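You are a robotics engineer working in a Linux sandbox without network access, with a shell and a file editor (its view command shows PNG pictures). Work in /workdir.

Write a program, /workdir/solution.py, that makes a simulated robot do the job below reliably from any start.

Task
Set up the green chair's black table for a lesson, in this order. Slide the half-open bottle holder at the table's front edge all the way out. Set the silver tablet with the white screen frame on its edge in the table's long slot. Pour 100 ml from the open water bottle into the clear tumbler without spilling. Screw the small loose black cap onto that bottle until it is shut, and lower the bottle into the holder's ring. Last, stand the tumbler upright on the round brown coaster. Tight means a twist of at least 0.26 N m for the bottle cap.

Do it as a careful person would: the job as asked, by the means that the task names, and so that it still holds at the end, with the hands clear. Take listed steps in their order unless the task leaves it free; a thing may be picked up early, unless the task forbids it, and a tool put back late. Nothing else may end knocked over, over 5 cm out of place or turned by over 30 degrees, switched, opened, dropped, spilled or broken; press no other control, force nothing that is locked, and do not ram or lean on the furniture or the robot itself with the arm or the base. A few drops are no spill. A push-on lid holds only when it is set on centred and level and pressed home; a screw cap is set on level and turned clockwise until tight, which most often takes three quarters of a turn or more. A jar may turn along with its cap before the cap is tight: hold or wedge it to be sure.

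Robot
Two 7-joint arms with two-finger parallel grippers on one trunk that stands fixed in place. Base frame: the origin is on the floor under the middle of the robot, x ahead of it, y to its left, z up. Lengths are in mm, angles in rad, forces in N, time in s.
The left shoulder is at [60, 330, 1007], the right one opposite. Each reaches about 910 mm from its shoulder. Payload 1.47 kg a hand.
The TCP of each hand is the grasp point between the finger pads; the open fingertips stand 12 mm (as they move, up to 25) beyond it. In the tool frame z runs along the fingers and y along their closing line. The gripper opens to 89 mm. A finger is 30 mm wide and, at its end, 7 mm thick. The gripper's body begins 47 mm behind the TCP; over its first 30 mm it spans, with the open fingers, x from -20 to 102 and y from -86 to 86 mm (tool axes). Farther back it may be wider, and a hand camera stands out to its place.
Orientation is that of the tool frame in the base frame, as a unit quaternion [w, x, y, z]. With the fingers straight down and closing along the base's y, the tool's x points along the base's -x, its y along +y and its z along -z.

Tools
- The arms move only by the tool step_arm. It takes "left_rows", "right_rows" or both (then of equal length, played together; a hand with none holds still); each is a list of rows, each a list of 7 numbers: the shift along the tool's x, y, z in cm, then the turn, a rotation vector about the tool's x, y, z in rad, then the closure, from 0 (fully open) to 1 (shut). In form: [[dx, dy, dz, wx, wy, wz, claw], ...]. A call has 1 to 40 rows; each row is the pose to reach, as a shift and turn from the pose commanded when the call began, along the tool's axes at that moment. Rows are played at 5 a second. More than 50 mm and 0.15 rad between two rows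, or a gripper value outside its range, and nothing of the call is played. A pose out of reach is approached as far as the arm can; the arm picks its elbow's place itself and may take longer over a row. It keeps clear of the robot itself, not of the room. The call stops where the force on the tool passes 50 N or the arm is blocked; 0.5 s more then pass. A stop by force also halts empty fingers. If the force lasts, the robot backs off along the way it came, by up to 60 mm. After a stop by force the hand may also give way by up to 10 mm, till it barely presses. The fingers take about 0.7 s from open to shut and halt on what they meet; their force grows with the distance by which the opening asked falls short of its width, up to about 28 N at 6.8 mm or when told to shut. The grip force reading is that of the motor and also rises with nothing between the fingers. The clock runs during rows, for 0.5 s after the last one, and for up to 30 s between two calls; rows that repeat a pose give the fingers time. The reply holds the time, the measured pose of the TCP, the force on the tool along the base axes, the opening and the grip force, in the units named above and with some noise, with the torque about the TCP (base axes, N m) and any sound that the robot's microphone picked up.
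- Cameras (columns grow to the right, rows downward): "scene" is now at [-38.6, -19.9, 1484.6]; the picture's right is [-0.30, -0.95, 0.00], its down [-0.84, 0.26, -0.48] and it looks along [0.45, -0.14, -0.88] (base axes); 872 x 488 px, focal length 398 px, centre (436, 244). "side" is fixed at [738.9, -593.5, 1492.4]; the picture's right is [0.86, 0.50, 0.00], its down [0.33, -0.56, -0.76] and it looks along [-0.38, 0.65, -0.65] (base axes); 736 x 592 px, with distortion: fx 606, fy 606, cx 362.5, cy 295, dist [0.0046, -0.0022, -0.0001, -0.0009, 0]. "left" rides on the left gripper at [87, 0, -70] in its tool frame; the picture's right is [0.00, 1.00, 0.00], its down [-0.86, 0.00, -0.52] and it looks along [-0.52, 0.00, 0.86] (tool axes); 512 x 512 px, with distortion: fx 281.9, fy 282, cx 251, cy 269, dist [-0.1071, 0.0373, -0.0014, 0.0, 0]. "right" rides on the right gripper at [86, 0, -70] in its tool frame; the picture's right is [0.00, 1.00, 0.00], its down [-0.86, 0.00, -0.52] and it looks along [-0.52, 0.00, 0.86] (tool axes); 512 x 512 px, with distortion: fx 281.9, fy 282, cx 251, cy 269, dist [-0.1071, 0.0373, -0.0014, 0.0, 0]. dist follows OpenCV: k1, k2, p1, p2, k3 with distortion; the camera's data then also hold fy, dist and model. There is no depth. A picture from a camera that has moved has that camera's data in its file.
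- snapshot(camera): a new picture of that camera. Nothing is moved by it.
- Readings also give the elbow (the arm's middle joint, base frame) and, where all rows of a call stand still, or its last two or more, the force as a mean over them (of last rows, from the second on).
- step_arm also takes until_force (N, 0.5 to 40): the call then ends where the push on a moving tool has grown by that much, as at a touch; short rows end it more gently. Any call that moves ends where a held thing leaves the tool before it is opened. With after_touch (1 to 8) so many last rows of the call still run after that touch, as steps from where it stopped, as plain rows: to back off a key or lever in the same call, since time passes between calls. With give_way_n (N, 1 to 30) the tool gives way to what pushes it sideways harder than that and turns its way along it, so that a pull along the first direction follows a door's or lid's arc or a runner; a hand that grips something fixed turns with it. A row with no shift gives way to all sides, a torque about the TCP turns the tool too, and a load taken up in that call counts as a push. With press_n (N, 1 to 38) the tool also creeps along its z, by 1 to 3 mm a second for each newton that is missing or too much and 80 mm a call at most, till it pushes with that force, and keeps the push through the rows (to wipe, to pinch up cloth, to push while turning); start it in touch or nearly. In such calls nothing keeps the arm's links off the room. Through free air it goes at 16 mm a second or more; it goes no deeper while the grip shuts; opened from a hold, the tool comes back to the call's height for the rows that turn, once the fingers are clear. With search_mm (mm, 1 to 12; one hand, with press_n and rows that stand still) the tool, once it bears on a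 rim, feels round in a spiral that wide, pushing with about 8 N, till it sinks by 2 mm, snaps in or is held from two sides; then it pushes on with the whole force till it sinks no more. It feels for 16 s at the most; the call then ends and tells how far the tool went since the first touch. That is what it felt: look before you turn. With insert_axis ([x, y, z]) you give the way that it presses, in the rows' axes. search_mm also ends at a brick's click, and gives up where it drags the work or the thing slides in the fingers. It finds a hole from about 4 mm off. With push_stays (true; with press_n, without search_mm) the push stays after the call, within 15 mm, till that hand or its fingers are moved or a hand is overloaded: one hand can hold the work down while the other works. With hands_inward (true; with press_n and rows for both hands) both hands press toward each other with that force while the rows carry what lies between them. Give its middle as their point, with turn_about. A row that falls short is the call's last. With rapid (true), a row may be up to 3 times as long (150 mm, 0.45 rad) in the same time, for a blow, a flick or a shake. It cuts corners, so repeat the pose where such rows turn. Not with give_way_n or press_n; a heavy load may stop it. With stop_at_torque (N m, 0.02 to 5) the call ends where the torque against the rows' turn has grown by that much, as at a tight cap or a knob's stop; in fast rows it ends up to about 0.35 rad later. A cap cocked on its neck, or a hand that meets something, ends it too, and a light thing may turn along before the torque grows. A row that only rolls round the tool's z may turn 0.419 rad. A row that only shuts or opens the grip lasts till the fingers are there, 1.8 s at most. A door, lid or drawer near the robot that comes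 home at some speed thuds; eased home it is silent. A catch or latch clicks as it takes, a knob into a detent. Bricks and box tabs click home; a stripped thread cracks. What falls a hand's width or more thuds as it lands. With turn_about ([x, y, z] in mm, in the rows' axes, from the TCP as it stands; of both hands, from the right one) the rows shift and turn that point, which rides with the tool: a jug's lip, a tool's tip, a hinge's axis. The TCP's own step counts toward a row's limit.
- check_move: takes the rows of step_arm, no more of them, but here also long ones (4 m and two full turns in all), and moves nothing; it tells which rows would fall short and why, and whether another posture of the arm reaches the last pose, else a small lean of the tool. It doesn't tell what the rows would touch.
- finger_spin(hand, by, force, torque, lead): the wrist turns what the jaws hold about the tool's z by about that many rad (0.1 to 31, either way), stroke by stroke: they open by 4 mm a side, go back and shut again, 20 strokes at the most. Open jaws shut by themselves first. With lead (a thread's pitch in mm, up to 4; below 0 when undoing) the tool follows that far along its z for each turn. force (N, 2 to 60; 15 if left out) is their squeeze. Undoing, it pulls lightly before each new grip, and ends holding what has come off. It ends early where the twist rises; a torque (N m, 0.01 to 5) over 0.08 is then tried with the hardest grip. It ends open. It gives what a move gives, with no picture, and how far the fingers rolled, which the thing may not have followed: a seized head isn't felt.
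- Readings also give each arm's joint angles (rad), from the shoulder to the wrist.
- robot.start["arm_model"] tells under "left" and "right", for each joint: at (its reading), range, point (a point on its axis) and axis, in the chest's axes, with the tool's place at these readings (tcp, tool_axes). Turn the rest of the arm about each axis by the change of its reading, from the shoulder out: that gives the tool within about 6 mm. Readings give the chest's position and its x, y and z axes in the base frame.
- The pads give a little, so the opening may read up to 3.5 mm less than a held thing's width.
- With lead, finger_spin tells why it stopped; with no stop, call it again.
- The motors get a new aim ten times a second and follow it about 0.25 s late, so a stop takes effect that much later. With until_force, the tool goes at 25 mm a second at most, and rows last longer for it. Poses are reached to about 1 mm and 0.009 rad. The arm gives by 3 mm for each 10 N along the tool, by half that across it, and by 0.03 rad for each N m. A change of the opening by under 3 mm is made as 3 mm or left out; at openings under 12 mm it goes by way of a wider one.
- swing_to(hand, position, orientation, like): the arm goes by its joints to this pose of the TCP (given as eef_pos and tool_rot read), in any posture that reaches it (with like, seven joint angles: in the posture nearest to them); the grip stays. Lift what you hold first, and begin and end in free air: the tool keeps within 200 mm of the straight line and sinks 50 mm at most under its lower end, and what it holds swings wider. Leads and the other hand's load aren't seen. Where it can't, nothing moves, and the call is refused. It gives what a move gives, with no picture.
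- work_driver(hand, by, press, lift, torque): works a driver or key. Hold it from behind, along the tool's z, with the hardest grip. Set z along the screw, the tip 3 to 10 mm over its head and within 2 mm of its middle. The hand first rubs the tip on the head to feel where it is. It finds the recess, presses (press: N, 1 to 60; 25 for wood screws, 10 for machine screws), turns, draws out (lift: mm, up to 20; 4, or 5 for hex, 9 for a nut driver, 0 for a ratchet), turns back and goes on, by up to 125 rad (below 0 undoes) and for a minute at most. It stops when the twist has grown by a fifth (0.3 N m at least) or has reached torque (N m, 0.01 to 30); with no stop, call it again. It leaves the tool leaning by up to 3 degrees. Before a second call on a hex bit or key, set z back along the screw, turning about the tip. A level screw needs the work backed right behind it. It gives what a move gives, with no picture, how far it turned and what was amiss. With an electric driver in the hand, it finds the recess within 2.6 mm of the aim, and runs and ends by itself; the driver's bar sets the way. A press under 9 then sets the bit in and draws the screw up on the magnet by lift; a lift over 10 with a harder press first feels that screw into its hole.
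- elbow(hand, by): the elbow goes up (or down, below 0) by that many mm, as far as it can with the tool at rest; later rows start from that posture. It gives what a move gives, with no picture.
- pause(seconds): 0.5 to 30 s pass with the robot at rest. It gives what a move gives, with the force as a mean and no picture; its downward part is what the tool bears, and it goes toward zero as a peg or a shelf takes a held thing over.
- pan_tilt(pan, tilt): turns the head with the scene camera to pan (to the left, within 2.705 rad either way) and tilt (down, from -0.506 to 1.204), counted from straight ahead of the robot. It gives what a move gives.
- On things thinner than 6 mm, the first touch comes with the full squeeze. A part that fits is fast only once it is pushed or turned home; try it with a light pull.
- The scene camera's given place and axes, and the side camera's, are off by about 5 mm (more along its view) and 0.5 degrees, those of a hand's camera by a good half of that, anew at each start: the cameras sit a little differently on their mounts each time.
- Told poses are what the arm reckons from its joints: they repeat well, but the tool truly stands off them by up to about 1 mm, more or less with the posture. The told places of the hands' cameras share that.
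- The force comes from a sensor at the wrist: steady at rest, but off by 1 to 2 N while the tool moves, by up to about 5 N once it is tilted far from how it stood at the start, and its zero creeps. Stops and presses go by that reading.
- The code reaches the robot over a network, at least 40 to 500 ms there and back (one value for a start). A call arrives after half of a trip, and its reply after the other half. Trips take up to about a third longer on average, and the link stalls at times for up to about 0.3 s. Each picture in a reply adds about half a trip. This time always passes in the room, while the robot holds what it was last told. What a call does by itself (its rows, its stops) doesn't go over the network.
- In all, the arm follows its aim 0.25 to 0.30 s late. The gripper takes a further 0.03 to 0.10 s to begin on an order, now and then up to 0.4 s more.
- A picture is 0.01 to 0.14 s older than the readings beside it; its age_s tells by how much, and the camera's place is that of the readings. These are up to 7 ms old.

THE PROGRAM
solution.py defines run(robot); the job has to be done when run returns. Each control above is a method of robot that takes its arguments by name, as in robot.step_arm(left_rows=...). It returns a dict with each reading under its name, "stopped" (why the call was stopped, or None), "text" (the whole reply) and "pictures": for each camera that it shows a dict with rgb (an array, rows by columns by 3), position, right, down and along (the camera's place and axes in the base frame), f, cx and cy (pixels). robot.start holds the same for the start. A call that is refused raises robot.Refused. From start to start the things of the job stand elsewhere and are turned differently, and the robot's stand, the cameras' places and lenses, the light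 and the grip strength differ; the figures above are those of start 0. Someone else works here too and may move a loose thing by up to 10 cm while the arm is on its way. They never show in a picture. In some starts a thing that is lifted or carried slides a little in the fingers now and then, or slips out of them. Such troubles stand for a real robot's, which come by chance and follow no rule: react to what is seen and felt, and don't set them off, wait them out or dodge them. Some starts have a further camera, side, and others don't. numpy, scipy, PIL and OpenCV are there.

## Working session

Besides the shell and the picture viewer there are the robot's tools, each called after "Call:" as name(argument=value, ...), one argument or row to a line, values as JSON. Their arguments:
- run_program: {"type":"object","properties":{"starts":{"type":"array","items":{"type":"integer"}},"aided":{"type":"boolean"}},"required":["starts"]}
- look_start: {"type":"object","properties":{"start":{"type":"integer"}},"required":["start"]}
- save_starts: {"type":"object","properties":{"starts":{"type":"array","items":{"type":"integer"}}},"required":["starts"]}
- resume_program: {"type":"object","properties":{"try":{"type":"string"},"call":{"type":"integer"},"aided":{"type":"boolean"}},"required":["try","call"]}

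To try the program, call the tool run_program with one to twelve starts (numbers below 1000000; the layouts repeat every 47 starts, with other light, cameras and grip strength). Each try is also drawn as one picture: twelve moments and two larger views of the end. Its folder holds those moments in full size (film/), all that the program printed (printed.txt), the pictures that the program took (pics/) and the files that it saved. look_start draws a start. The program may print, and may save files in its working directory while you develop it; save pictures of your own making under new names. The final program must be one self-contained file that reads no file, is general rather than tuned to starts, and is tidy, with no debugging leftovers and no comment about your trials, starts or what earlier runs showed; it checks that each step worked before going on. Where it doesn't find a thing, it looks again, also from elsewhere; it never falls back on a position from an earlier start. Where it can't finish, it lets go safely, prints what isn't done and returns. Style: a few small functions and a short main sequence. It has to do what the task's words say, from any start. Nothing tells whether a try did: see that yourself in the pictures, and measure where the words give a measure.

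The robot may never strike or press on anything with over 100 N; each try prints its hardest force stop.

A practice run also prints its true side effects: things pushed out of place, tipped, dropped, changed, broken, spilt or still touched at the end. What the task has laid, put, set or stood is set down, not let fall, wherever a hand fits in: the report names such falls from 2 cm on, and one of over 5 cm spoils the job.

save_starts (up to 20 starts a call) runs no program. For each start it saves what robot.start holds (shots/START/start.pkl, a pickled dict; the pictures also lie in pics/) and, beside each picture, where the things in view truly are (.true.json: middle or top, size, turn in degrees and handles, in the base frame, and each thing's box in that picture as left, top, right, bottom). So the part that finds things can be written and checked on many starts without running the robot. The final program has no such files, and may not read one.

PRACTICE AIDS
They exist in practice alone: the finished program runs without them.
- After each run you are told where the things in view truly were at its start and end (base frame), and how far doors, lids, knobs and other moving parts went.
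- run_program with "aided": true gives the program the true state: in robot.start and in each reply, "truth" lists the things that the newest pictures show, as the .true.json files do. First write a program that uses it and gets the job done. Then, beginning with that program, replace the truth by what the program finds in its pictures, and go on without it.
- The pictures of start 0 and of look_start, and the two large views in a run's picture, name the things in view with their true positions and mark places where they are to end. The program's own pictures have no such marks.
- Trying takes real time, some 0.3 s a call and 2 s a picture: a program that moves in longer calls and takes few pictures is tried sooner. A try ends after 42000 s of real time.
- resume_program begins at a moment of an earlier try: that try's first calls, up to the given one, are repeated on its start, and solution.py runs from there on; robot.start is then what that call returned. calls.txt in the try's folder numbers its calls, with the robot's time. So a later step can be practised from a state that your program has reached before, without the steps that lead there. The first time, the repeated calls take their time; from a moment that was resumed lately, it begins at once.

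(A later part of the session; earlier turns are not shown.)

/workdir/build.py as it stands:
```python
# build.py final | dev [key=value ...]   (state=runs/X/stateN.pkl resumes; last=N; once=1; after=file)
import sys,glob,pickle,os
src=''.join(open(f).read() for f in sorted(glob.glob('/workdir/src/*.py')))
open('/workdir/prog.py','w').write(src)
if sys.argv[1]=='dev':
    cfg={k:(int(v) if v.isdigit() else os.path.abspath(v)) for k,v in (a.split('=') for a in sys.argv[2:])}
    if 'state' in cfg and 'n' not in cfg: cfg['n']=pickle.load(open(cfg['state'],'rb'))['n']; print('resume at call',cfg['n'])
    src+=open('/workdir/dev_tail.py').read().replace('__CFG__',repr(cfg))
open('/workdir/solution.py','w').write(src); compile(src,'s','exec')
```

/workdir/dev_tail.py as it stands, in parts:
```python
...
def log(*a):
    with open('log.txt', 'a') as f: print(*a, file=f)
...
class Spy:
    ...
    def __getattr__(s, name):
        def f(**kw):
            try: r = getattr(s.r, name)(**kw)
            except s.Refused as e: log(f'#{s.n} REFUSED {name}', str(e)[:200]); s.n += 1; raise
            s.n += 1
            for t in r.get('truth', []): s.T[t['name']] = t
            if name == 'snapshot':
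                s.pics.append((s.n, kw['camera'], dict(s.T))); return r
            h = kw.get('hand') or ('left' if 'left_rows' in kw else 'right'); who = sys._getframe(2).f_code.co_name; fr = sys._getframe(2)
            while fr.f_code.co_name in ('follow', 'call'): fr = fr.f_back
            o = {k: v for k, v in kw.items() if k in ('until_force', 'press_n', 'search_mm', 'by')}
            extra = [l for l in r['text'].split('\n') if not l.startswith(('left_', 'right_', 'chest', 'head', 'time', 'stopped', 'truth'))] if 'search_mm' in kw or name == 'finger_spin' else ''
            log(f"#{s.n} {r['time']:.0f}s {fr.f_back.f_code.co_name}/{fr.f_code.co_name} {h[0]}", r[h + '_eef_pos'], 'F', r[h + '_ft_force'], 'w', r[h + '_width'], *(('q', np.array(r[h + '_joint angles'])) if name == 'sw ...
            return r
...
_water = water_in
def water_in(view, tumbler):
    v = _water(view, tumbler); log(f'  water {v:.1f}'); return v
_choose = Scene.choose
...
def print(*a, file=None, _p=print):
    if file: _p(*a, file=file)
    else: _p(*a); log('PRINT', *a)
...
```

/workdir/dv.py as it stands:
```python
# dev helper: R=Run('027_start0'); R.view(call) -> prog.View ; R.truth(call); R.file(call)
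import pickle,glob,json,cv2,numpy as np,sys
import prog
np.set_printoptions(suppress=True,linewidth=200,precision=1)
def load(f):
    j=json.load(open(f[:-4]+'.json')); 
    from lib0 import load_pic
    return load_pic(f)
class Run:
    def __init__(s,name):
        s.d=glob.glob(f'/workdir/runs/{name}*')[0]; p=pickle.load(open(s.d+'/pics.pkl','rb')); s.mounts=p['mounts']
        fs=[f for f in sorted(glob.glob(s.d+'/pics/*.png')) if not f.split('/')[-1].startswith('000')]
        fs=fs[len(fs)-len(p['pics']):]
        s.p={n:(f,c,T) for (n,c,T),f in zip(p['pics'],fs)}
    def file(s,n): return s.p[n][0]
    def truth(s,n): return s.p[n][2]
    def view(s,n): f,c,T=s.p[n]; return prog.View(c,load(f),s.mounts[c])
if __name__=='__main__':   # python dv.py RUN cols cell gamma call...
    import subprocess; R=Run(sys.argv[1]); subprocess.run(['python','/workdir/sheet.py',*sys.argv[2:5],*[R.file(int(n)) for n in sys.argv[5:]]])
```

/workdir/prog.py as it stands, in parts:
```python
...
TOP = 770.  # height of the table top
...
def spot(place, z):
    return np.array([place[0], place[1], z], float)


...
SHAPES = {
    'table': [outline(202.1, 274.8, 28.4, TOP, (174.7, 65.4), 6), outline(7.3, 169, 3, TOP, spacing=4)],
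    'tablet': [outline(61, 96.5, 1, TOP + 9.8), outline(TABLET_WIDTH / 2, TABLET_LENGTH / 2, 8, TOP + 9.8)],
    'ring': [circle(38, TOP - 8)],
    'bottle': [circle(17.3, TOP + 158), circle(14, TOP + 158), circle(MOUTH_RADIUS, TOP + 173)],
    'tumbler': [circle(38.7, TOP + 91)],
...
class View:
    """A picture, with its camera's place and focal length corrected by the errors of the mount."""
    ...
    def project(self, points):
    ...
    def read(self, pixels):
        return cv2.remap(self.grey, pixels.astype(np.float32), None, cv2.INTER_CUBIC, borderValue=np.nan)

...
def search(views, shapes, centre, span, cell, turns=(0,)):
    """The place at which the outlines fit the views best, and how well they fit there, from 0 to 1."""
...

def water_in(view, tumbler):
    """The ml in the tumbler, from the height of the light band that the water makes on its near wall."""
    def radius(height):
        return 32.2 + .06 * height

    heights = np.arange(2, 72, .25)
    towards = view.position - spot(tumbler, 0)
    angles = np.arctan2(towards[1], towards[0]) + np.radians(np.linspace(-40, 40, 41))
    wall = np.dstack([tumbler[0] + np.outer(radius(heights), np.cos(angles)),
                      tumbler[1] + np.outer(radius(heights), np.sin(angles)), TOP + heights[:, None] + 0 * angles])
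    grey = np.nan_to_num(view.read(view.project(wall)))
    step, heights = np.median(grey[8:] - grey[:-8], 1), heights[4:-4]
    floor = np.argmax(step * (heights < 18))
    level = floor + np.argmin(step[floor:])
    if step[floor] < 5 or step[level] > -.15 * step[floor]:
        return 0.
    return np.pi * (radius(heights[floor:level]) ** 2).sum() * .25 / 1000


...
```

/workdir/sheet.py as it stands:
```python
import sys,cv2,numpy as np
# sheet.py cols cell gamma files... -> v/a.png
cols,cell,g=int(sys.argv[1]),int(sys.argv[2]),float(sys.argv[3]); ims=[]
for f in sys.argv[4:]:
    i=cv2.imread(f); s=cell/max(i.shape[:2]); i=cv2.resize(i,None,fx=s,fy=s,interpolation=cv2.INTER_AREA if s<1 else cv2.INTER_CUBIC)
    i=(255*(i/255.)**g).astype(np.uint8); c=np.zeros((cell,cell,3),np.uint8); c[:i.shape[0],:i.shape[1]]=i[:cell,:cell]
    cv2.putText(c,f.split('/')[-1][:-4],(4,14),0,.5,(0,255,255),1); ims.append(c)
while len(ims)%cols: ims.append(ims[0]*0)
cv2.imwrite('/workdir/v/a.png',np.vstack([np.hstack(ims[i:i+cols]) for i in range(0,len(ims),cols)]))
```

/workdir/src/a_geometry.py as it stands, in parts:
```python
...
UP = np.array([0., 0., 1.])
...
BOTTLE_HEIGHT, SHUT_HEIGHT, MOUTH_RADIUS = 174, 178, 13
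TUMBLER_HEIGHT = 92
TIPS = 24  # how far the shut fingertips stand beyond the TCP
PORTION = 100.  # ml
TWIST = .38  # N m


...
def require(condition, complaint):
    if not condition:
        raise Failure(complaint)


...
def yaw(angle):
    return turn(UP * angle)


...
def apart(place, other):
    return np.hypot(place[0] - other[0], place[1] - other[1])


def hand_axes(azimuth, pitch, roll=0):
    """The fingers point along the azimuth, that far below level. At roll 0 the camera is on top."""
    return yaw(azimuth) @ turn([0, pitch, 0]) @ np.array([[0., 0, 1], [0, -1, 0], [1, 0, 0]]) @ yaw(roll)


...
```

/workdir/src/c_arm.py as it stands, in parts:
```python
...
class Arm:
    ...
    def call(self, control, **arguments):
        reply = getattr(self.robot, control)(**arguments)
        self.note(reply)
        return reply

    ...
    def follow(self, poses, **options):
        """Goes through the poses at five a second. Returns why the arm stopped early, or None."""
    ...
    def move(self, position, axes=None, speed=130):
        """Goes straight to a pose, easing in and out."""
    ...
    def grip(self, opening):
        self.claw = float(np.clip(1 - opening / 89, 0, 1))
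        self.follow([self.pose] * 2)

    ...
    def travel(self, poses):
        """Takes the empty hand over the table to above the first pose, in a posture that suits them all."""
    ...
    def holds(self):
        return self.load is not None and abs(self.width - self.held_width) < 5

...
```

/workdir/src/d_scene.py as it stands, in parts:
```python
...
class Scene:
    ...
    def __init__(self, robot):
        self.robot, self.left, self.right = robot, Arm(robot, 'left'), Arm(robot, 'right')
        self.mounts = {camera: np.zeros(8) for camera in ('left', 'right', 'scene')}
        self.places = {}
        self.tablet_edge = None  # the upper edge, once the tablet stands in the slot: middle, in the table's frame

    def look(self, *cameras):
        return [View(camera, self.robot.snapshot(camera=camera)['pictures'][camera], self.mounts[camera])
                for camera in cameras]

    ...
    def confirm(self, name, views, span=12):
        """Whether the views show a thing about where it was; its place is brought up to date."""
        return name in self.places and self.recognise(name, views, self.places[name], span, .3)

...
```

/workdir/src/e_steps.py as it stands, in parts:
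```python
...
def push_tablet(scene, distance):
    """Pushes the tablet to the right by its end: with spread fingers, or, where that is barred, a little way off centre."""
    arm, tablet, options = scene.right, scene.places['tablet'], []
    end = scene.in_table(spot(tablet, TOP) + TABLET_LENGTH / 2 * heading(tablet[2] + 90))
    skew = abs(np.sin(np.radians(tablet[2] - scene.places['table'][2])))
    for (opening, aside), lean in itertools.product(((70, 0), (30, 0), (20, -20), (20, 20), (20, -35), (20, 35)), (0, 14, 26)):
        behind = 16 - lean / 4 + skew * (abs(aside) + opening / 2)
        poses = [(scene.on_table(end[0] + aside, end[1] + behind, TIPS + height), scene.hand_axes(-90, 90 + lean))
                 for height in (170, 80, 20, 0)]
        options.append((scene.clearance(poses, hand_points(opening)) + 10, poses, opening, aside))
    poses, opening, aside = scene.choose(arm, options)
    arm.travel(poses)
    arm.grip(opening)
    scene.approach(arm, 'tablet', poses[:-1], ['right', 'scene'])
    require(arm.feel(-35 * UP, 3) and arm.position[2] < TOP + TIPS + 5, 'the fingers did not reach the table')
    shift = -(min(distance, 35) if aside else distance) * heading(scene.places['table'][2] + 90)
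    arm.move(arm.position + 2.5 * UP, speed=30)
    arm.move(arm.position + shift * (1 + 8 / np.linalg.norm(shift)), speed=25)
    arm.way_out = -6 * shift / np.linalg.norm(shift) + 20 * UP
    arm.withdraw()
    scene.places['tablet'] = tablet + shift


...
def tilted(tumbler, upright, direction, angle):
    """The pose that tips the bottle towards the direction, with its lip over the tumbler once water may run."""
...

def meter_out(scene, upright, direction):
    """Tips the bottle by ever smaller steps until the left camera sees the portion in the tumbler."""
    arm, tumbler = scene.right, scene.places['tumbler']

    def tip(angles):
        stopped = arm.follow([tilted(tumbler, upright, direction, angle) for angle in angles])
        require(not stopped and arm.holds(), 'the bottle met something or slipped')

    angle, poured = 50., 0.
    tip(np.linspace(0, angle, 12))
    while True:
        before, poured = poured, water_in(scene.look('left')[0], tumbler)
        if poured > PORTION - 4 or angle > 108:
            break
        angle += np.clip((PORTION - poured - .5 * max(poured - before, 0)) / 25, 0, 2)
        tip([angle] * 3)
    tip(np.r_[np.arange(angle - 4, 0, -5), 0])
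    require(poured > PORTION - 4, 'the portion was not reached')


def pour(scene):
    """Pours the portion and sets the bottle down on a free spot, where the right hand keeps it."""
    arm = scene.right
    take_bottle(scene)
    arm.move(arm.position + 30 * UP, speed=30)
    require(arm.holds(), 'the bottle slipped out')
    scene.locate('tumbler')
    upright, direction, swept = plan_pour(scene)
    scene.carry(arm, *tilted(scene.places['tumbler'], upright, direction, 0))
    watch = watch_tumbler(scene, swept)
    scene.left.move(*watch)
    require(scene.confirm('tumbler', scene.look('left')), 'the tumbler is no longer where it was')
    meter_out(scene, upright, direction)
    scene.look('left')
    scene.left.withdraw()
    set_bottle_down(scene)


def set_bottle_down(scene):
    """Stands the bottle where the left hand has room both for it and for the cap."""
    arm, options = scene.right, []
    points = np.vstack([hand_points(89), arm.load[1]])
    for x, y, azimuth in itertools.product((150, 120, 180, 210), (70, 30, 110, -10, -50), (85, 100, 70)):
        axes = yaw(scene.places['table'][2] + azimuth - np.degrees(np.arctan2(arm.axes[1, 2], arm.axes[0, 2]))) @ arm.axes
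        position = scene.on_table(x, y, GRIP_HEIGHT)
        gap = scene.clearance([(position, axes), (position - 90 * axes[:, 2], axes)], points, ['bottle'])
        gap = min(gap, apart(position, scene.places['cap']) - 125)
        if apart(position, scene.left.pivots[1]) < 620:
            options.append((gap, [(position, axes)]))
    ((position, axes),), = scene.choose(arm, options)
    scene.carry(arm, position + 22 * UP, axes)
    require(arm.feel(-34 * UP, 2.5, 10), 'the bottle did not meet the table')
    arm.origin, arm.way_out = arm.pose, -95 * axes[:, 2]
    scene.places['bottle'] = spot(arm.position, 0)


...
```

View /workdir/v/a.png

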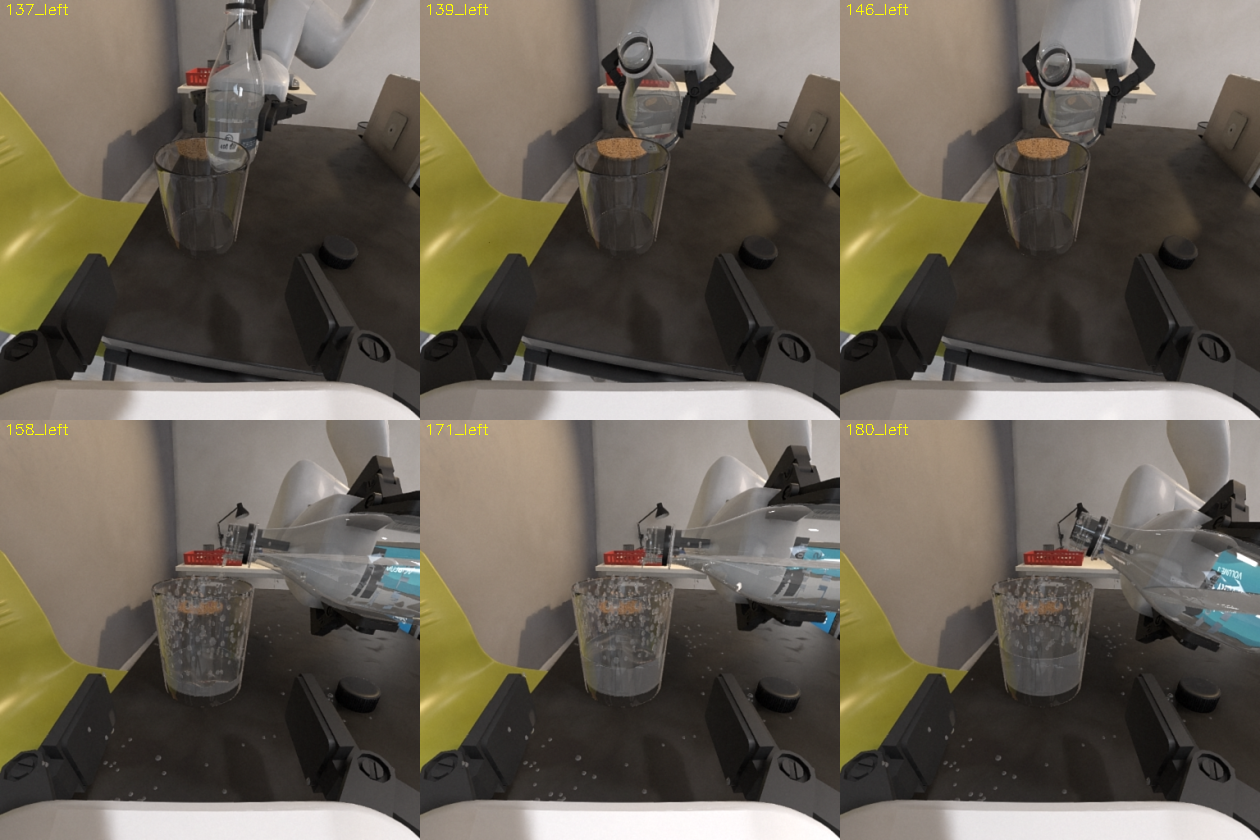

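```bash
cd /workdir && cat > t1.py <<'EOF'
from dv import *
from prog import *
fs=[f'runs/014_start0/pics/{n}_left.png' for n in (130,144,149,153,158,162,167,171,175,180,210)]
ims=[]
ref=None
for f in fs[1:]:
    p=load(f); g=p['rgb'][175:360,175:320].astype(np.float32)
    if ref is None: ref=g
    a=cv2.resize(np.clip(g*2.2,0,255).astype(np.uint8),None,fx=1.7,fy=1.7,interpolation=cv2.INTER_CUBIC)
    d=cv2.resize(np.clip((g-ref)*4+100,0,255).astype(np.uint8),None,fx=1.7,fy=1.7,interpolation=cv2.INTER_CUBIC)
    ims.append(np.vstack([a,d]))
cv2.imwrite('v/a.png',np.hstack([ims[i] for i in (1,2,4,6,8,9)])[:,:,::-1])
p=load(fs[3]); print(p['position'],p['along'])
EOF
python t1.py; grep -n "snapshot\|" runs/014_start0/log.txt | cut -c1-150 | tail -32
```

```text
[576.4 321.9 903.7] [ 0.2 -0.9 -0.4]
1:  truth [('tumbler', [608.0, 143.0, 816.0], 126.0, 0, [770.0, 862.0]), ('r bottle', [494.0, 47.0, 877.0], -97.0, 0, [789.0, 964.0])]
2:weigh 151.6 [-3.22, -0.26, -3.26, -0.16, -3.22, -0.21, -3.29] [2.98 3.08 3.04]
3:70 -3.1 160.5
4:76.0 [-3.32, -3.32] 165.1 [0.06, 0.01, 0.06]
5:77.5 [-3.37, -3.41] 169.3 [0.05, 0.01, 0.04]
6:79.0 [-3.31, -3.31] 173.5 [0.06, 0.02, 0.05]
7:80.5 [-3.07, -3.03] 177.7 [0.02, 0.01, 0.05]
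8:82.0 [-3.09, -3.05] 181.9 [0.03, 0.02, 0.03]
9:83.5 [-2.86, -2.8] 186.2 [0.05, 0.02, 0.05]
10:85.0 [-2.64, -2.58] 190.4 [0.04, 0.02, 0.08]
11:86.5 [-2.62, -2.54] 194.5 [0.07, 0.03, 0.02]
12:88.0 [-2.42, -2.38] 198.8 [0.08, 0.03, 0.07]
13:70 -1.9 203.3
14:weigh 237.8 [-1.95, -0.1, 5.97, -0.29, 12.49, -0.05, 17.55] [ -2.11  -9.52 -15.07]
15:[590.22177525 243.8253228  816.04058002] [ 0.17264402 -0.97911291  0.10738693]
16: l 239.8 [589.7, 244.1, 816.6] F [-0.3, 0.9, -0.1] T [0.03, 0.01, 0.03] w 88.8 0.0 q [-1.1, 1.3, 0.9, 1.8, 0.8, 1.1, -2.5] 
17:[597.01908307 205.27587453 787.8180105 ] [ 0.16678306 -0.94587374  0.2783995 ]
18:[596.42004223 208.67320395 816.62122382] [ 0.17158766 -0.97312198 -0.15359456]
19:[597.1122004  204.7477799  833.65530049] [ 0.15883788 -0.90081439 -0.40410884]
20:[565.49391026 193.65678515 799.13592169] [ 0.63907056 -0.76161464  0.10738693]
```

View /workdir/v/a.png

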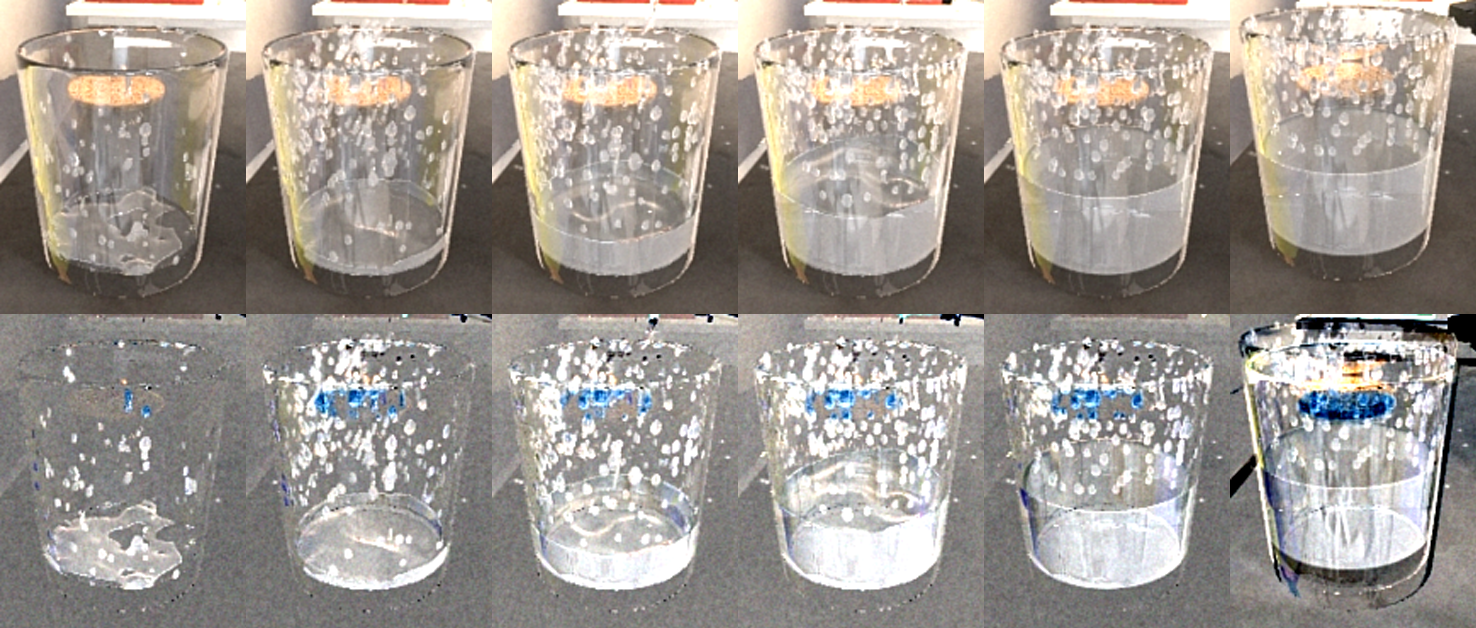

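```bash
cd /workdir && python - <<'EOF'
s=open('src/b_vision.py').read()
a=s.index('def water_in')
s=s[:a]+'''def water_in(view, empty, tumbler):
    """The ml in the tumbler, from the light band that the water makes on its near wall, against a view of it empty."""
    def radius(height):
        return 32.2 + .06 * height

    heights = np.arange(0, 60, .25)
    towards = view.position - spot(tumbler, 0)
    angles = np.arctan2(towards[1], towards[0]) + np.radians(np.linspace(-48, 48, 49))
    wall = np.dstack([tumbler[0] + np.outer(radius(heights), np.cos(angles)),
                      tumbler[1] + np.outer(radius(heights), np.sin(angles)), TOP + heights[:, None] + 0 * angles])
    gain = np.nan_to_num(view.read(view.project(wall)) - empty.read(empty.project(wall)))
    step, heights = np.median(gain[8:] - gain[:-8], 1), heights[4:-4]
    floor = np.argmax(step * (heights < 18))
    level = floor + np.argmin(step[floor:])
    if step[floor] < 5 or step[level] > -.15 * step[floor]:
        return 0.
    return np.pi * (radius(heights[floor:level]) ** 2).sum() * .25 / 1000


'''
open('src/b_vision.py','w').write(s)
EOF
python build.py final; cat > t1.py <<'EOF'
from dv import *
from prog import *
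R=Run('027_start0'); m=R.mounts['left']; print(m)
V=[View('left',load(f'runs/014_start0/pics/{n}_left.png'),m) for n in (130,140,144,149,153,158,162,167,171,175,180,210)]
tum,sc=search([V[1]],SHAPES['tumbler'],np.array([608,143,0.]),8,.6); print(tum,sc)
import matplotlib; matplotlib.use('Agg'); import matplotlib.pyplot as plt
fig,ax=plt.subplots(2,1,figsize=(12,7))
for T in (tum,np.array([608,143.])):
  print([round(water_in(v,V[1],T),1) for v in V[2:]])
def prof(view,empty,tumbler):
    radius=lambda h:32.2+.06*h
    heights = np.arange(0, 60, .25)
    towards = view.position - spot(tumbler, 0)
    angles = np.arctan2(towards[1], towards[0]) + np.radians(np.linspace(-48, 48, 49))
    wall = np.dstack([tumbler[0] + np.outer(radius(heights), np.cos(angles)), tumbler[1] + np.outer(radius(heights), np.sin(angles)), TOP + heights[:, None] + 0 * angles])
    return heights,np.nan_to_num(view.read(view.project(wall)) - empty.read(empty.project(wall)))
for v in V[3:]:
    h,g=prof(v,V[1],tum); ax[0].plot(h,np.median(g,1)); ax[1].plot(h[4:-4],np.median(g[8:]-g[:-8],1))
plt.tight_layout(); plt.savefig('v/a.png',dpi=90)
print([round(water_in(R.view(n),R.view(116),[604.6,140.2]),1) for n in (118,120,122,124,126)])
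EOF
python t1.py
```

```text
[ 4.2  3.8  0.8 -0.4 -0.1  0.1 -0.4 -0. ]
[609.6 135.8   0. ] 0.2878224402666092Traceback (most recent call last):
  File "/workdir/t1.py", line 6, in <module>
    import matplotlib; matplotlib.use('Agg'); import matplotlib.pyplot as plt
    ^^^^^^^^^^^^^^^^^
ModuleNotFoundError: No module named 'matplotlib'
```

View /workdir/v/a.png

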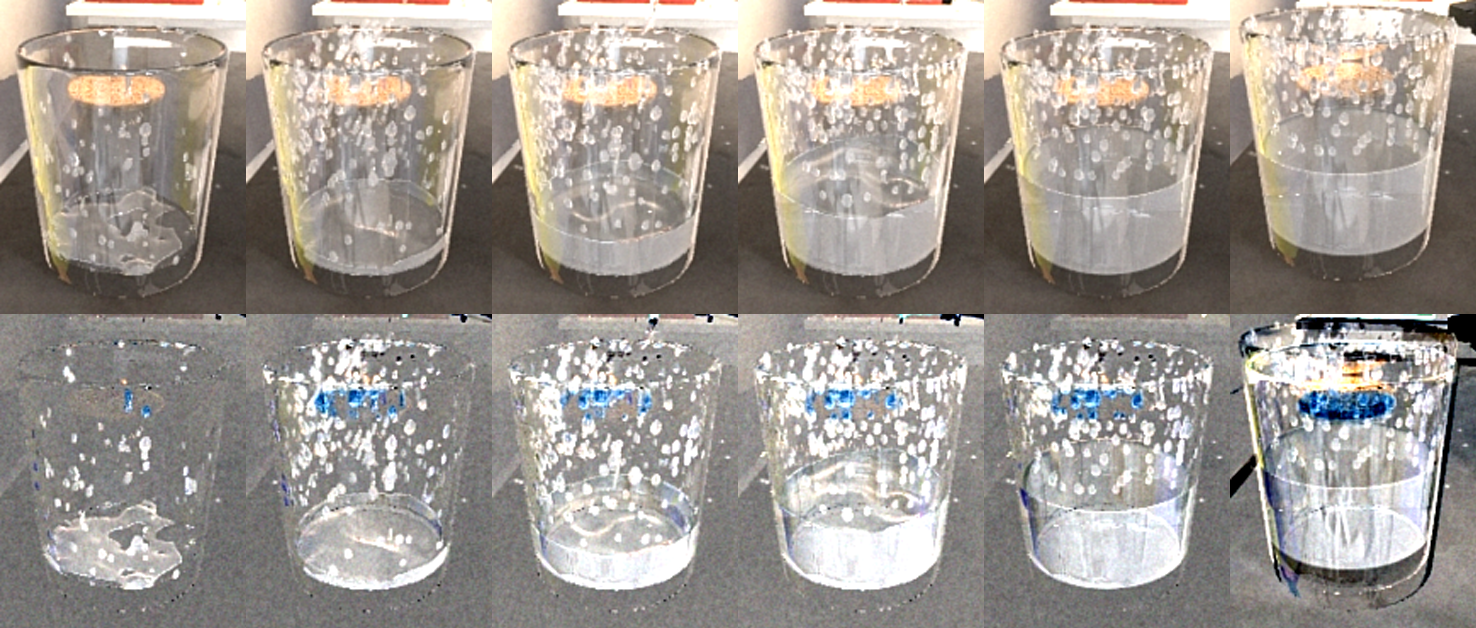

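```bash
cd /workdir && python - <<'EOF'
s=open('t1.py').read()
s=s.replace("import matplotlib; matplotlib.use('Agg'); import matplotlib.pyplot as plt\nfig,ax=plt.subplots(2,1,figsize=(12,7))\n","")
s=s.replace("h,g=prof(v,V[1],tum); ax[0].plot(h,np.median(g,1)); ax[1].plot(h[4:-4],np.median(g[8:]-g[:-8],1))","h,g=prof(v,V[1],[608,143.]); st=np.median(g[8:]-g[:-8],1); hh=h[4:-4]; f=np.argmax(st*(hh<18)); l=f+np.argmin(st[f:]); o=st.copy(); o[:f]=0; o[max(0,l-10):l+10]=0; print(hh[f],st[f].round(1),hh[l],st[l].round(1),'second',hh[o.argmin()],o.min().round(1)); ims.append(np.clip(g[::-1]*3+100,0,255))")
s=s.replace("for v in V[3:]:","ims=[]\nfor v in V[3:]:").replace("plt.tight_layout(); plt.savefig('v/a.png',dpi=90)","cv2.imwrite('v/a.png',cv2.resize(np.hstack(ims),None,fx=2.5,fy=1.5).astype(np.uint8))")
open('t1.py','w').write(s)
EOF
python t1.py
```

```text
[ 4.2  3.8  0.8 -0.4 -0.1  0.1 -0.4 -0. ]
[609.6 135.8   0. ] 0.2878224402666092
[0.0, np.float64(75.8), np.float64(17.5), np.float64(12.4), np.float64(64.8), np.float64(80.7), np.float64(108.0), np.float64(147.4), np.float64(137.2), np.float64(139.0)]
[0.0, np.float64(72.9), np.float64(17.0), np.float64(12.7), np.float64(63.6), np.float64(79.0), np.float64(103.1), np.float64(142.9), np.float64(131.7), np.float64(134.3)]
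13.75 7.8 34.25 -2.4 second 42.5 -1.7
9.25 26.4 14.25 -6.5 second 11.5 -4.3
9.0 27.0 12.75 -6.6 second 54.75 -4.0
9.25 28.2 27.5 -11.2 second 11.75 -6.3
9.25 28.6 31.75 -7.2 second 12.0 -6.8
9.5 27.5 38.5 -12.0 second 12.75 -5.8
9.25 27.0 48.75 -12.1 second 12.0 -6.7
10.0 26.4 46.5 -15.5 second 13.0 -6.8
9.25 30.6 46.5 -15.6 second 12.0 -8.2
[0.0, 0.0, 0.0, 0.0, 0.0]
```

View /workdir/v/a.png

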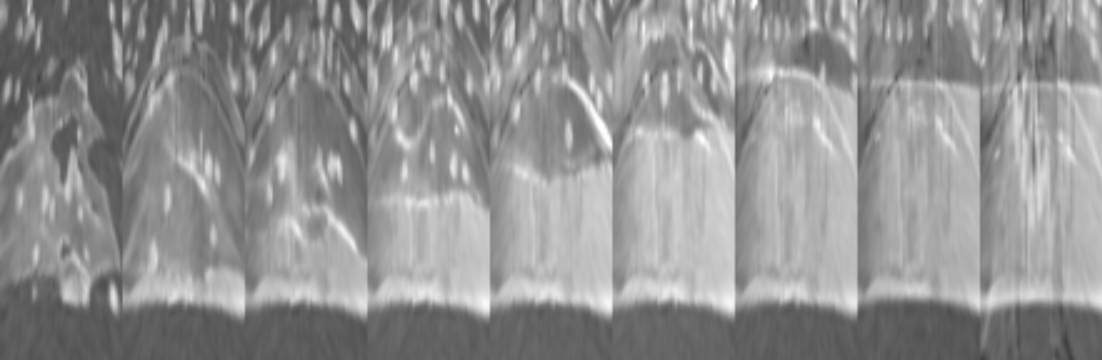

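```bash
cd /workdir && grep "^#16[01]" runs/027_start0/log.txt | cut -c100-900; python - <<'EOF'
s=open('src/b_vision.py').read()
a=s.index('def water_in')
s=s[:a]+'''def water_in(view, empty, tumbler):
    """The ml in the tumbler, from the light band that the water makes on its near wall, against a view of it empty.
    Gives None where there is water but no clear level."""
    def radius(height):
        return 31 + .06 * height

    heights = np.arange(0, 70, .25)
    towards = view.position - spot(tumbler, 0)
    angles = np.arctan2(towards[1], towards[0]) + np.radians(np.linspace(-55, 55, 56))
    wall = np.dstack([tumbler[0] + np.outer(radius(heights), np.cos(angles)),
                      tumbler[1] + np.outer(radius(heights), np.sin(angles)), TOP + heights[:, None] + 0 * angles])
    gain = np.nan_to_num(view.read(view.project(wall)) - empty.read(empty.project(wall)))
    step, heights = np.median(gain[8:] - gain[:-8], 1), heights[4:-4]
    floor = np.argmax(step * (heights < 18))
    level = np.argmin(step * (heights > heights[floor] + 6))
    if step[floor] < 4:
        return 0.
    if step[level] > -max(3, .22 * step[floor]):
        return None
    return np.pi * (radius(heights[floor:level]) ** 2).sum() * .25 / 1000


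'''
open('src/b_vision.py','w').write(s)
EOF
python build.py final; cat > t1.py <<'EOF'
from dv import *
from prog import *
R=Run('027_start0'); m=R.mounts['left']
V=[View('left',load(f'runs/014_start0/pics/{n}_left.png'),m) for n in (130,140,144,149,153,158,162,167,171,175,180,210)]
for T in ([608,143.],[608,140],[608,146],[605,143]):
  print([(lambda x:x and int(x))(water_in(v,V[1],T)) for v in V[2:]])
print([water_in(R.view(n),R.view(116),[604.6,143]) for n in (118,120,122,124,126)])
EOF
python t1.py
```

```text
mm': 3} ["left joints allow a turn about the tool's z of: [3.84, -2.269]", 'the left tool went since the first touch: [-1.3, -2.1, -7.4]'] stopped in row 3 (left hand): it sank and bears again, or is held from
olled: 8.901', 'strokes: 5'] the twist at the wrist rose to the torque asked for
[0.0, None, None, None, 58, 73, 98, 132, 123, 125]
[0.0, None, None, None, 60, 74, 96, 133, 126, 126]
[0.0, None, None, None, 58, 72, 96, 131, 122, 123]
[0.0, None, 19, None, 55, None, 93, 131, 122, 124]
[0.0, 0.0, 0.0, 0.0, 0.0]
```

```bash
cd /workdir && python - <<'EOF'
s=open('src/b_vision.py').read()
a=s.index('def water_in')
s=s[:a]+'''def near_wall(view, tumbler):
    """The brightness of the tumbler's inner wall on the camera's side, by height and by angle."""
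    towards = view.position - spot(tumbler, 0)
    angles = np.arctan2(towards[1], towards[0]) + np.radians(np.linspace(-55, 55, 56))
    wall = np.dstack([tumbler[0] + np.outer(WALL_RADII, np.cos(angles)), tumbler[1] + np.outer(WALL_RADII, np.sin(angles)),
                      TOP + WALL_HEIGHTS[:, None] + 0 * angles])
    return np.nan_to_num(view.read(view.project(wall)))


def water_in(gain):
    """The ml in the tumbler, from the band by which its wall has grown lighter; None while no level is clear."""
    step, heights, radii = np.median(gain[8:] - gain[:-8], 1), WALL_HEIGHTS[4:-4], WALL_RADII[4:-4]
    floor = np.argmax(step * (heights < 18))
    level = np.argmin(step * (heights > heights[floor] + 6))
    if step[floor] < 4:
        return 0.
    if step[level] > -max(3, .22 * step[floor]):
        return None
    return np.pi * radii[floor:level] ** 2 @ np.gradient(heights)[floor:level] / 1000


'''
open('src/b_vision.py','w').write(s)
s=open('src/a_geometry.py').read()
s=s.replace("TUMBLER_HEIGHT = 92\n","TUMBLER_HEIGHT = 92\nWALL_HEIGHTS = np.arange(0, 70, .25)  # the tumbler's inside\nWALL_RADII = 31 + .06 * WALL_HEIGHTS\n")
s=s.replace("PORTION = 100.  # ml\n","PORTION = 100.  # ml\nYIELD = 11.  # ml that a degree more of tilt lets out of the bottle\n")
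open('src/a_geometry.py','w').write(s)
s=open('src/d_scene.py').read()
s=s.replace("        self.places = {}\n","        self.places = {}\n        self.dry_wall = None  # how the tumbler's wall looked before the pour\n")
open('src/d_scene.py','w').write(s)
s=open('src/e_steps.py').read()
a=s.index('def meter_out'); b=s.index('def pour(')
s=s[:a]+'''def meter_out(scene, upright, direction):
    """Tips the bottle by ever smaller steps until the left camera sees the portion in the tumbler."""
    arm, tumbler = scene.right, scene.places['tumbler']

    def tip(angles):
        stopped = arm.follow([tilted(tumbler, upright, direction, angle) for angle in angles])
        require(not stopped and arm.holds(), 'the bottle met something or slipped')
        return near_wall(scene.look('left')[0], tumbler)

    angle, step, poured, best = 42., 0., 0., 0.
    wall = tip(np.linspace(0, angle, 12))
    if scene.dry_wall is None:
        scene.dry_wall = wall
    while True:
        before, seen = poured, water_in(wall - scene.dry_wall)
        if seen is None or seen < best - 10:
            poured += YIELD * step * (1 if before else .5)
        else:
            poured, best = seen, max(best, seen)
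        full = poured > PORTION - 2.5
        if full and not step or angle > 112:
            break
        step = (.75 * (PORTION - poured) - .35 * (poured - before)) / YIELD
        step = 0 if full else np.clip(step, .1, 2 if poured else np.interp(angle, [50, 75], [4, 2]))
        angle += step
        wall = tip([angle - 6 * full] * (18 if poured else 3))
    tip(np.r_[np.arange(angle - 8, 0, -5), 0])
    require(full, 'the portion was not reached')


'''+s[b:]
s=s.replace("""    require(scene.confirm('tumbler', scene.look('left')), 'the tumbler is no longer where it was')
    meter_out(scene, upright, direction)
    scene.look('left')
""","""    seen, score = search(scene.look('left'), SHAPES['tumbler'], scene.places['tumbler'], 20, 1)
    require(score > .2 and apart(seen, scene.places['tumbler']) < 12, 'the tumbler is no longer where it was')
    meter_out(scene, upright, direction)
""")
s=s.replace("behind = 16 - lean / 4 +","behind = 19.5 - lean / 5 +")
s=s.replace("(20, -35), (20, 35))","(20, -35), (20, 35), (10, -48))")
s=s.replace("arm.position[2] < TOP + TIPS + 5, 'the fingers did not","arm.position[2] < TOP + TIPS + 8, 'the fingers did not")
s=s.replace("(position - 90 * axes[:, 2], axes)], points","(position - 170 * axes[:, 2], axes)], points").replace("arm.pose, -95 * axes[:, 2]","arm.pose, -170 * axes[:, 2]")
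open('src/e_steps.py','w').write(s)
s=open('dev_tail.py').read()
s=s.replace("""def water_in(view, tumbler):
    v = _water(view, tumbler); log(f'  water {v:.1f}'); return v""","""def water_in(gain):
    v = _water(gain); st = np.median(gain[8:] - gain[:-8], 1); L = sys._getframe(1).f_locals
    log(f"  water {v and round(v, 1)} at {L.get('angle', 0):.1f} steps {st[:68].max():.0f} {st[60:].min():.0f}"); return v""")
s=s.replace("            o = {k: v","            if fr.f_code.co_name in ('tip',) and not r['stopped']: return r\n            o = {k: v")
open('dev_tail.py','w').write(s)
EOF
cat > exp/tipout.py <<'EOF'
# after the whole job: take the tumbler again and empty it (report gives the ml)
arm=scene.right; t=scene.places['tumbler']; axes=scene.hand_axes(60,20)
poses=[(spot(t,TOP+70)-b*axes[:,2],axes) for b in (120,0)]
arm.travel(poses); arm.grip(89); arm.move(*poses[0]); arm.move(*poses[1],speed=50); arm.grip(0); arm.move(arm.position+120*UP)
arm.move(arm.position,arm.axes@yaw(75)); arm.move(arm.position,arm.axes@yaw(75)); arm.call('pause',seconds=6)
EOF
python build.py dev once=1
```

```text
(no output)
```

Call:
run_program(
  starts=[0,20,24],
  aided=true,
)

```text
start 0: the program ran to its end; ended at 470 s after 234 calls; force stops 0; side effects: none; picture: runs/028_start0/film.png
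truly, at the start (base frame, mm): green chair bottle holder middle [301.0, 164.0, 759.0], slid to 60.0 (shut 0.0, open 102.0); tablet middle [452.0, -170.0, 775.0], turned -180.0 degrees; green chair tablet slot top [315.0, -85.0, 757.0], turned -89.0 degrees; water bottle middle [489.0, 46.0, 857.0], turned -97.0 degrees; tumbler middle [605.0, 143.0, 816.0], turned 125.0 degrees; green chair bottle holder ring top [276.0, 164.0, 710.0], turned -89.0 degrees; coaster middle [653.0, -83.0, 773.0], turned -95.0 degrees; bottle cap middle [470.0, 150.0, 777.0], turned -90.0 degrees; green chair holder stirrup middle [294.0, 164.0, 724.0], turned to -37.1 degrees (shut -90.0, open 0.0)
truly, at the end (base frame, mm): green chair bottle holder middle [259.0, 163.0, 759.0], slid to 102.0 (shut 0.0, open 102.0); tablet middle [319.0, -130.0, 826.0], turned -10.0 degrees; green chair tablet slot top [315.0, -85.0, 757.0], turned -89.0 degrees; water bottle middle [233.0, 163.0, 797.0], turned 20.0 degrees; tumbler middle [652.0, -85.0, 822.0], turned 109.0 degrees; green chair bottle holder ring top [235.0, 162.0, 710.0], turned -89.0 degrees; coaster middle [654.0, -83.0, 773.0], turned -95.0 degrees; bottle cap middle [233.0, 163.0, 880.0], turned -82.0 degrees
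truly, parts that move: green chair bottle holder slides from 0 (shut) to 102 (open) mm: 60 at the start, 60 to 102 on the way, 102 at the end; green chair holder stirrup turns from -90 (shut) to 0 (open) degrees: -37.1 at the start, -37.1 to 0 on the way, -0 at the end; green chair table turns from 0 (shut) to 268 (open) degrees: -0 at the start, -0 to -0 on the way, -0 at the end; green chair table bracket turns from 0 (shut) to -100 (open) degrees: 0 at the start, 0 to 0.1 on the way, 0.1 at the end; silver tablet volume up button slides from 0 (shut) to 0 (open) mm: -0 at the start, -0 to -0 on the way, -0 at the end; silver tablet volume down button slides from 0 (shut) to 0 (open) mm: -0 at the start, -0 to -0 on the way, -0 at the end; green chair swing arm turns from 0 (shut) to -75 (open) degrees: 0 at the start, 0 to 0 on the way, 0 at the end; silver tablet power button slides from 0 (shut) to 0 (open) mm: -0 at the start, -0 to -0 on the way, -0 at the end

start 20: the program ran to its end; ended at 197 s after 140 calls; force stops 0; side effects: work coaster was pushed out of place; picture: runs/028_start20/film.png
truly, at the start (base frame, mm): green chair bottle holder middle [351.0, 214.0, 759.0], slid to 60.0 (shut 0.0, open 102.0); tablet middle [499.0, -119.0, 776.0], turned -179.0 degrees; green chair tablet slot top [365.0, -35.0, 757.0], turned -89.0 degrees; water bottle middle [527.0, 36.0, 857.0], turned -86.0 degrees; tumbler middle [678.0, 52.0, 816.0], turned -94.0 degrees; green chair bottle holder ring top [326.0, 213.0, 710.0], turned -89.0 degrees; coaster middle [600.0, -103.0, 773.0], turned -95.0 degrees; bottle cap middle [520.0, 200.0, 777.0], turned -90.0 degrees; green chair table middle [548.0, 29.0, 761.0], turned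 to -0.0 degrees (shut 0.0, open 268.0); green chair holder stirrup middle [344.0, 214.0, 724.0], turned to -37.1 degrees (shut -90.0, open 0.0)
truly, at the end (base frame, mm): green chair bottle holder middle [310.0, 213.0, 759.0], slid to 102.0 (shut 0.0, open 102.0); tablet middle [368.0, -78.0, 826.0], turned -12.0 degrees; green chair tablet slot top [366.0, -35.0, 757.0], turned -88.0 degrees; water bottle middle [528.0, 36.0, 857.0], turned -86.0 degrees; tumbler middle [679.0, 52.0, 816.0], turned -94.0 degrees; green chair bottle holder ring top [285.0, 212.0, 710.0], turned -88.0 degrees; coaster middle [604.0, -153.0, 773.0], turned -56.0 degrees; green chair table middle [549.0, 29.0, 761.0], turned to -0.0 degrees (shut 0.0, open 268.0); bottle cap middle [521.0, 200.0, 777.0], turned -90.0 degrees; green chair table bracket middle [648.0, 207.0, 741.0], turned to 0.1 degrees (shut 0.0, open -100.0); green chair holder stirrup middle [285.0, 212.0, 718.0], turned to -0.0 degrees (shut -90.0, open 0.0)
truly, parts that move: green chair bottle holder slides from 0 (shut) to 102 (open) mm: 60 at the start, 60 to 102 on the way, 102 at the end; green chair table turns from 0 (shut) to 268 (open) degrees: -0 at the start, -0 to -0 on the way, -0 at the end; green chair holder stirrup turns from -90 (shut) to 0 (open) degrees: -37.1 at the start, -37.1 to 0 on the way, -0 at the end; green chair table bracket turns from 0 (shut) to -100 (open) degrees: 0 at the start, 0 to 0.1 on the way, 0.1 at the end; silver tablet volume up button slides from 0 (shut) to 0 (open) mm: -0 at the start, -0 to -0 on the way, -0 at the end; silver tablet volume down button slides from 0 (shut) to 0 (open) mm: -0 at the start, -0 to -0 on the way, -0 at the end
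EXC <run_path>.Failure: the bottle is no longer where it was

start 24: the program ran to its end; ended at 119 s after 66 calls; force stops 0; side effects: none; picture: runs/028_start24/film.png
truly, at the start (base frame, mm): green chair bottle holder middle [451.0, 164.0, 759.0], slid to 60.0 (shut 0.0, open 102.0); tablet middle [602.0, -170.0, 775.0], turned -180.0 degrees; green chair tablet slot top [465.0, -85.0, 757.0], turned -89.0 degrees; water bottle middle [638.0, 69.0, 857.0], turned -97.0 degrees; tumbler middle [771.0, 81.0, 816.0], turned 120.0 degrees; green chair bottle holder ring top [426.0, 163.0, 710.0], turned -89.0 degrees; coaster middle [737.0, -99.0, 773.0], turned -174.0 degrees; green chair table middle [648.0, -21.0, 761.0], turned to -0.0 degrees (shut 0.0, open 268.0)
truly, at the end (base frame, mm): green chair bottle holder middle [409.0, 163.0, 759.0], slid to 102.0 (shut 0.0, open 102.0); tablet middle [606.0, -256.0, 775.0], turned -179.0 degrees; green chair tablet slot top [465.0, -85.0, 757.0], turned -89.0 degrees; water bottle middle [639.0, 69.0, 857.0], turned -97.0 degrees; tumbler middle [772.0, 81.0, 816.0], turned 120.0 degrees; green chair bottle holder ring top [385.0, 162.0, 710.0], turned -89.0 degrees; coaster middle [738.0, -99.0, 773.0], turned -174.0 degrees; bottle cap middle [620.0, 150.0, 777.0], turned -90.0 degrees; green chair table middle [649.0, -21.0, 761.0], turned to -0.0 degrees (shut 0.0, open 268.0); green chair holder stirrup middle [385.0, 162.0, 718.0], turned to -0.0 degrees (shut -90.0, open 0.0); green chair table bracket middle [748.0, 157.0, 741.0], turned to 0.1 degrees (shut 0.0, open -100.0)
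truly, parts that move: green chair bottle holder slides from 0 (shut) to 102 (open) mm: 60 at the start, 60 to 102 on the way, 102 at the end; green chair table turns from 0 (shut) to 268 (open) degrees: -0 at the start, -0 to -0 on the way, -0 at the end; green chair holder stirrup turns from -90 (shut) to 0 (open) degrees: -37.1 at the start, -37.1 to 0 on the way, -0 at the end; green chair table bracket turns from 0 (shut) to -100 (open) degrees: 0 at the start, 0 to 0.1 on the way, 0.1 at the end
EXC <run_path>.Failure: the right arm has no posture for the move
```

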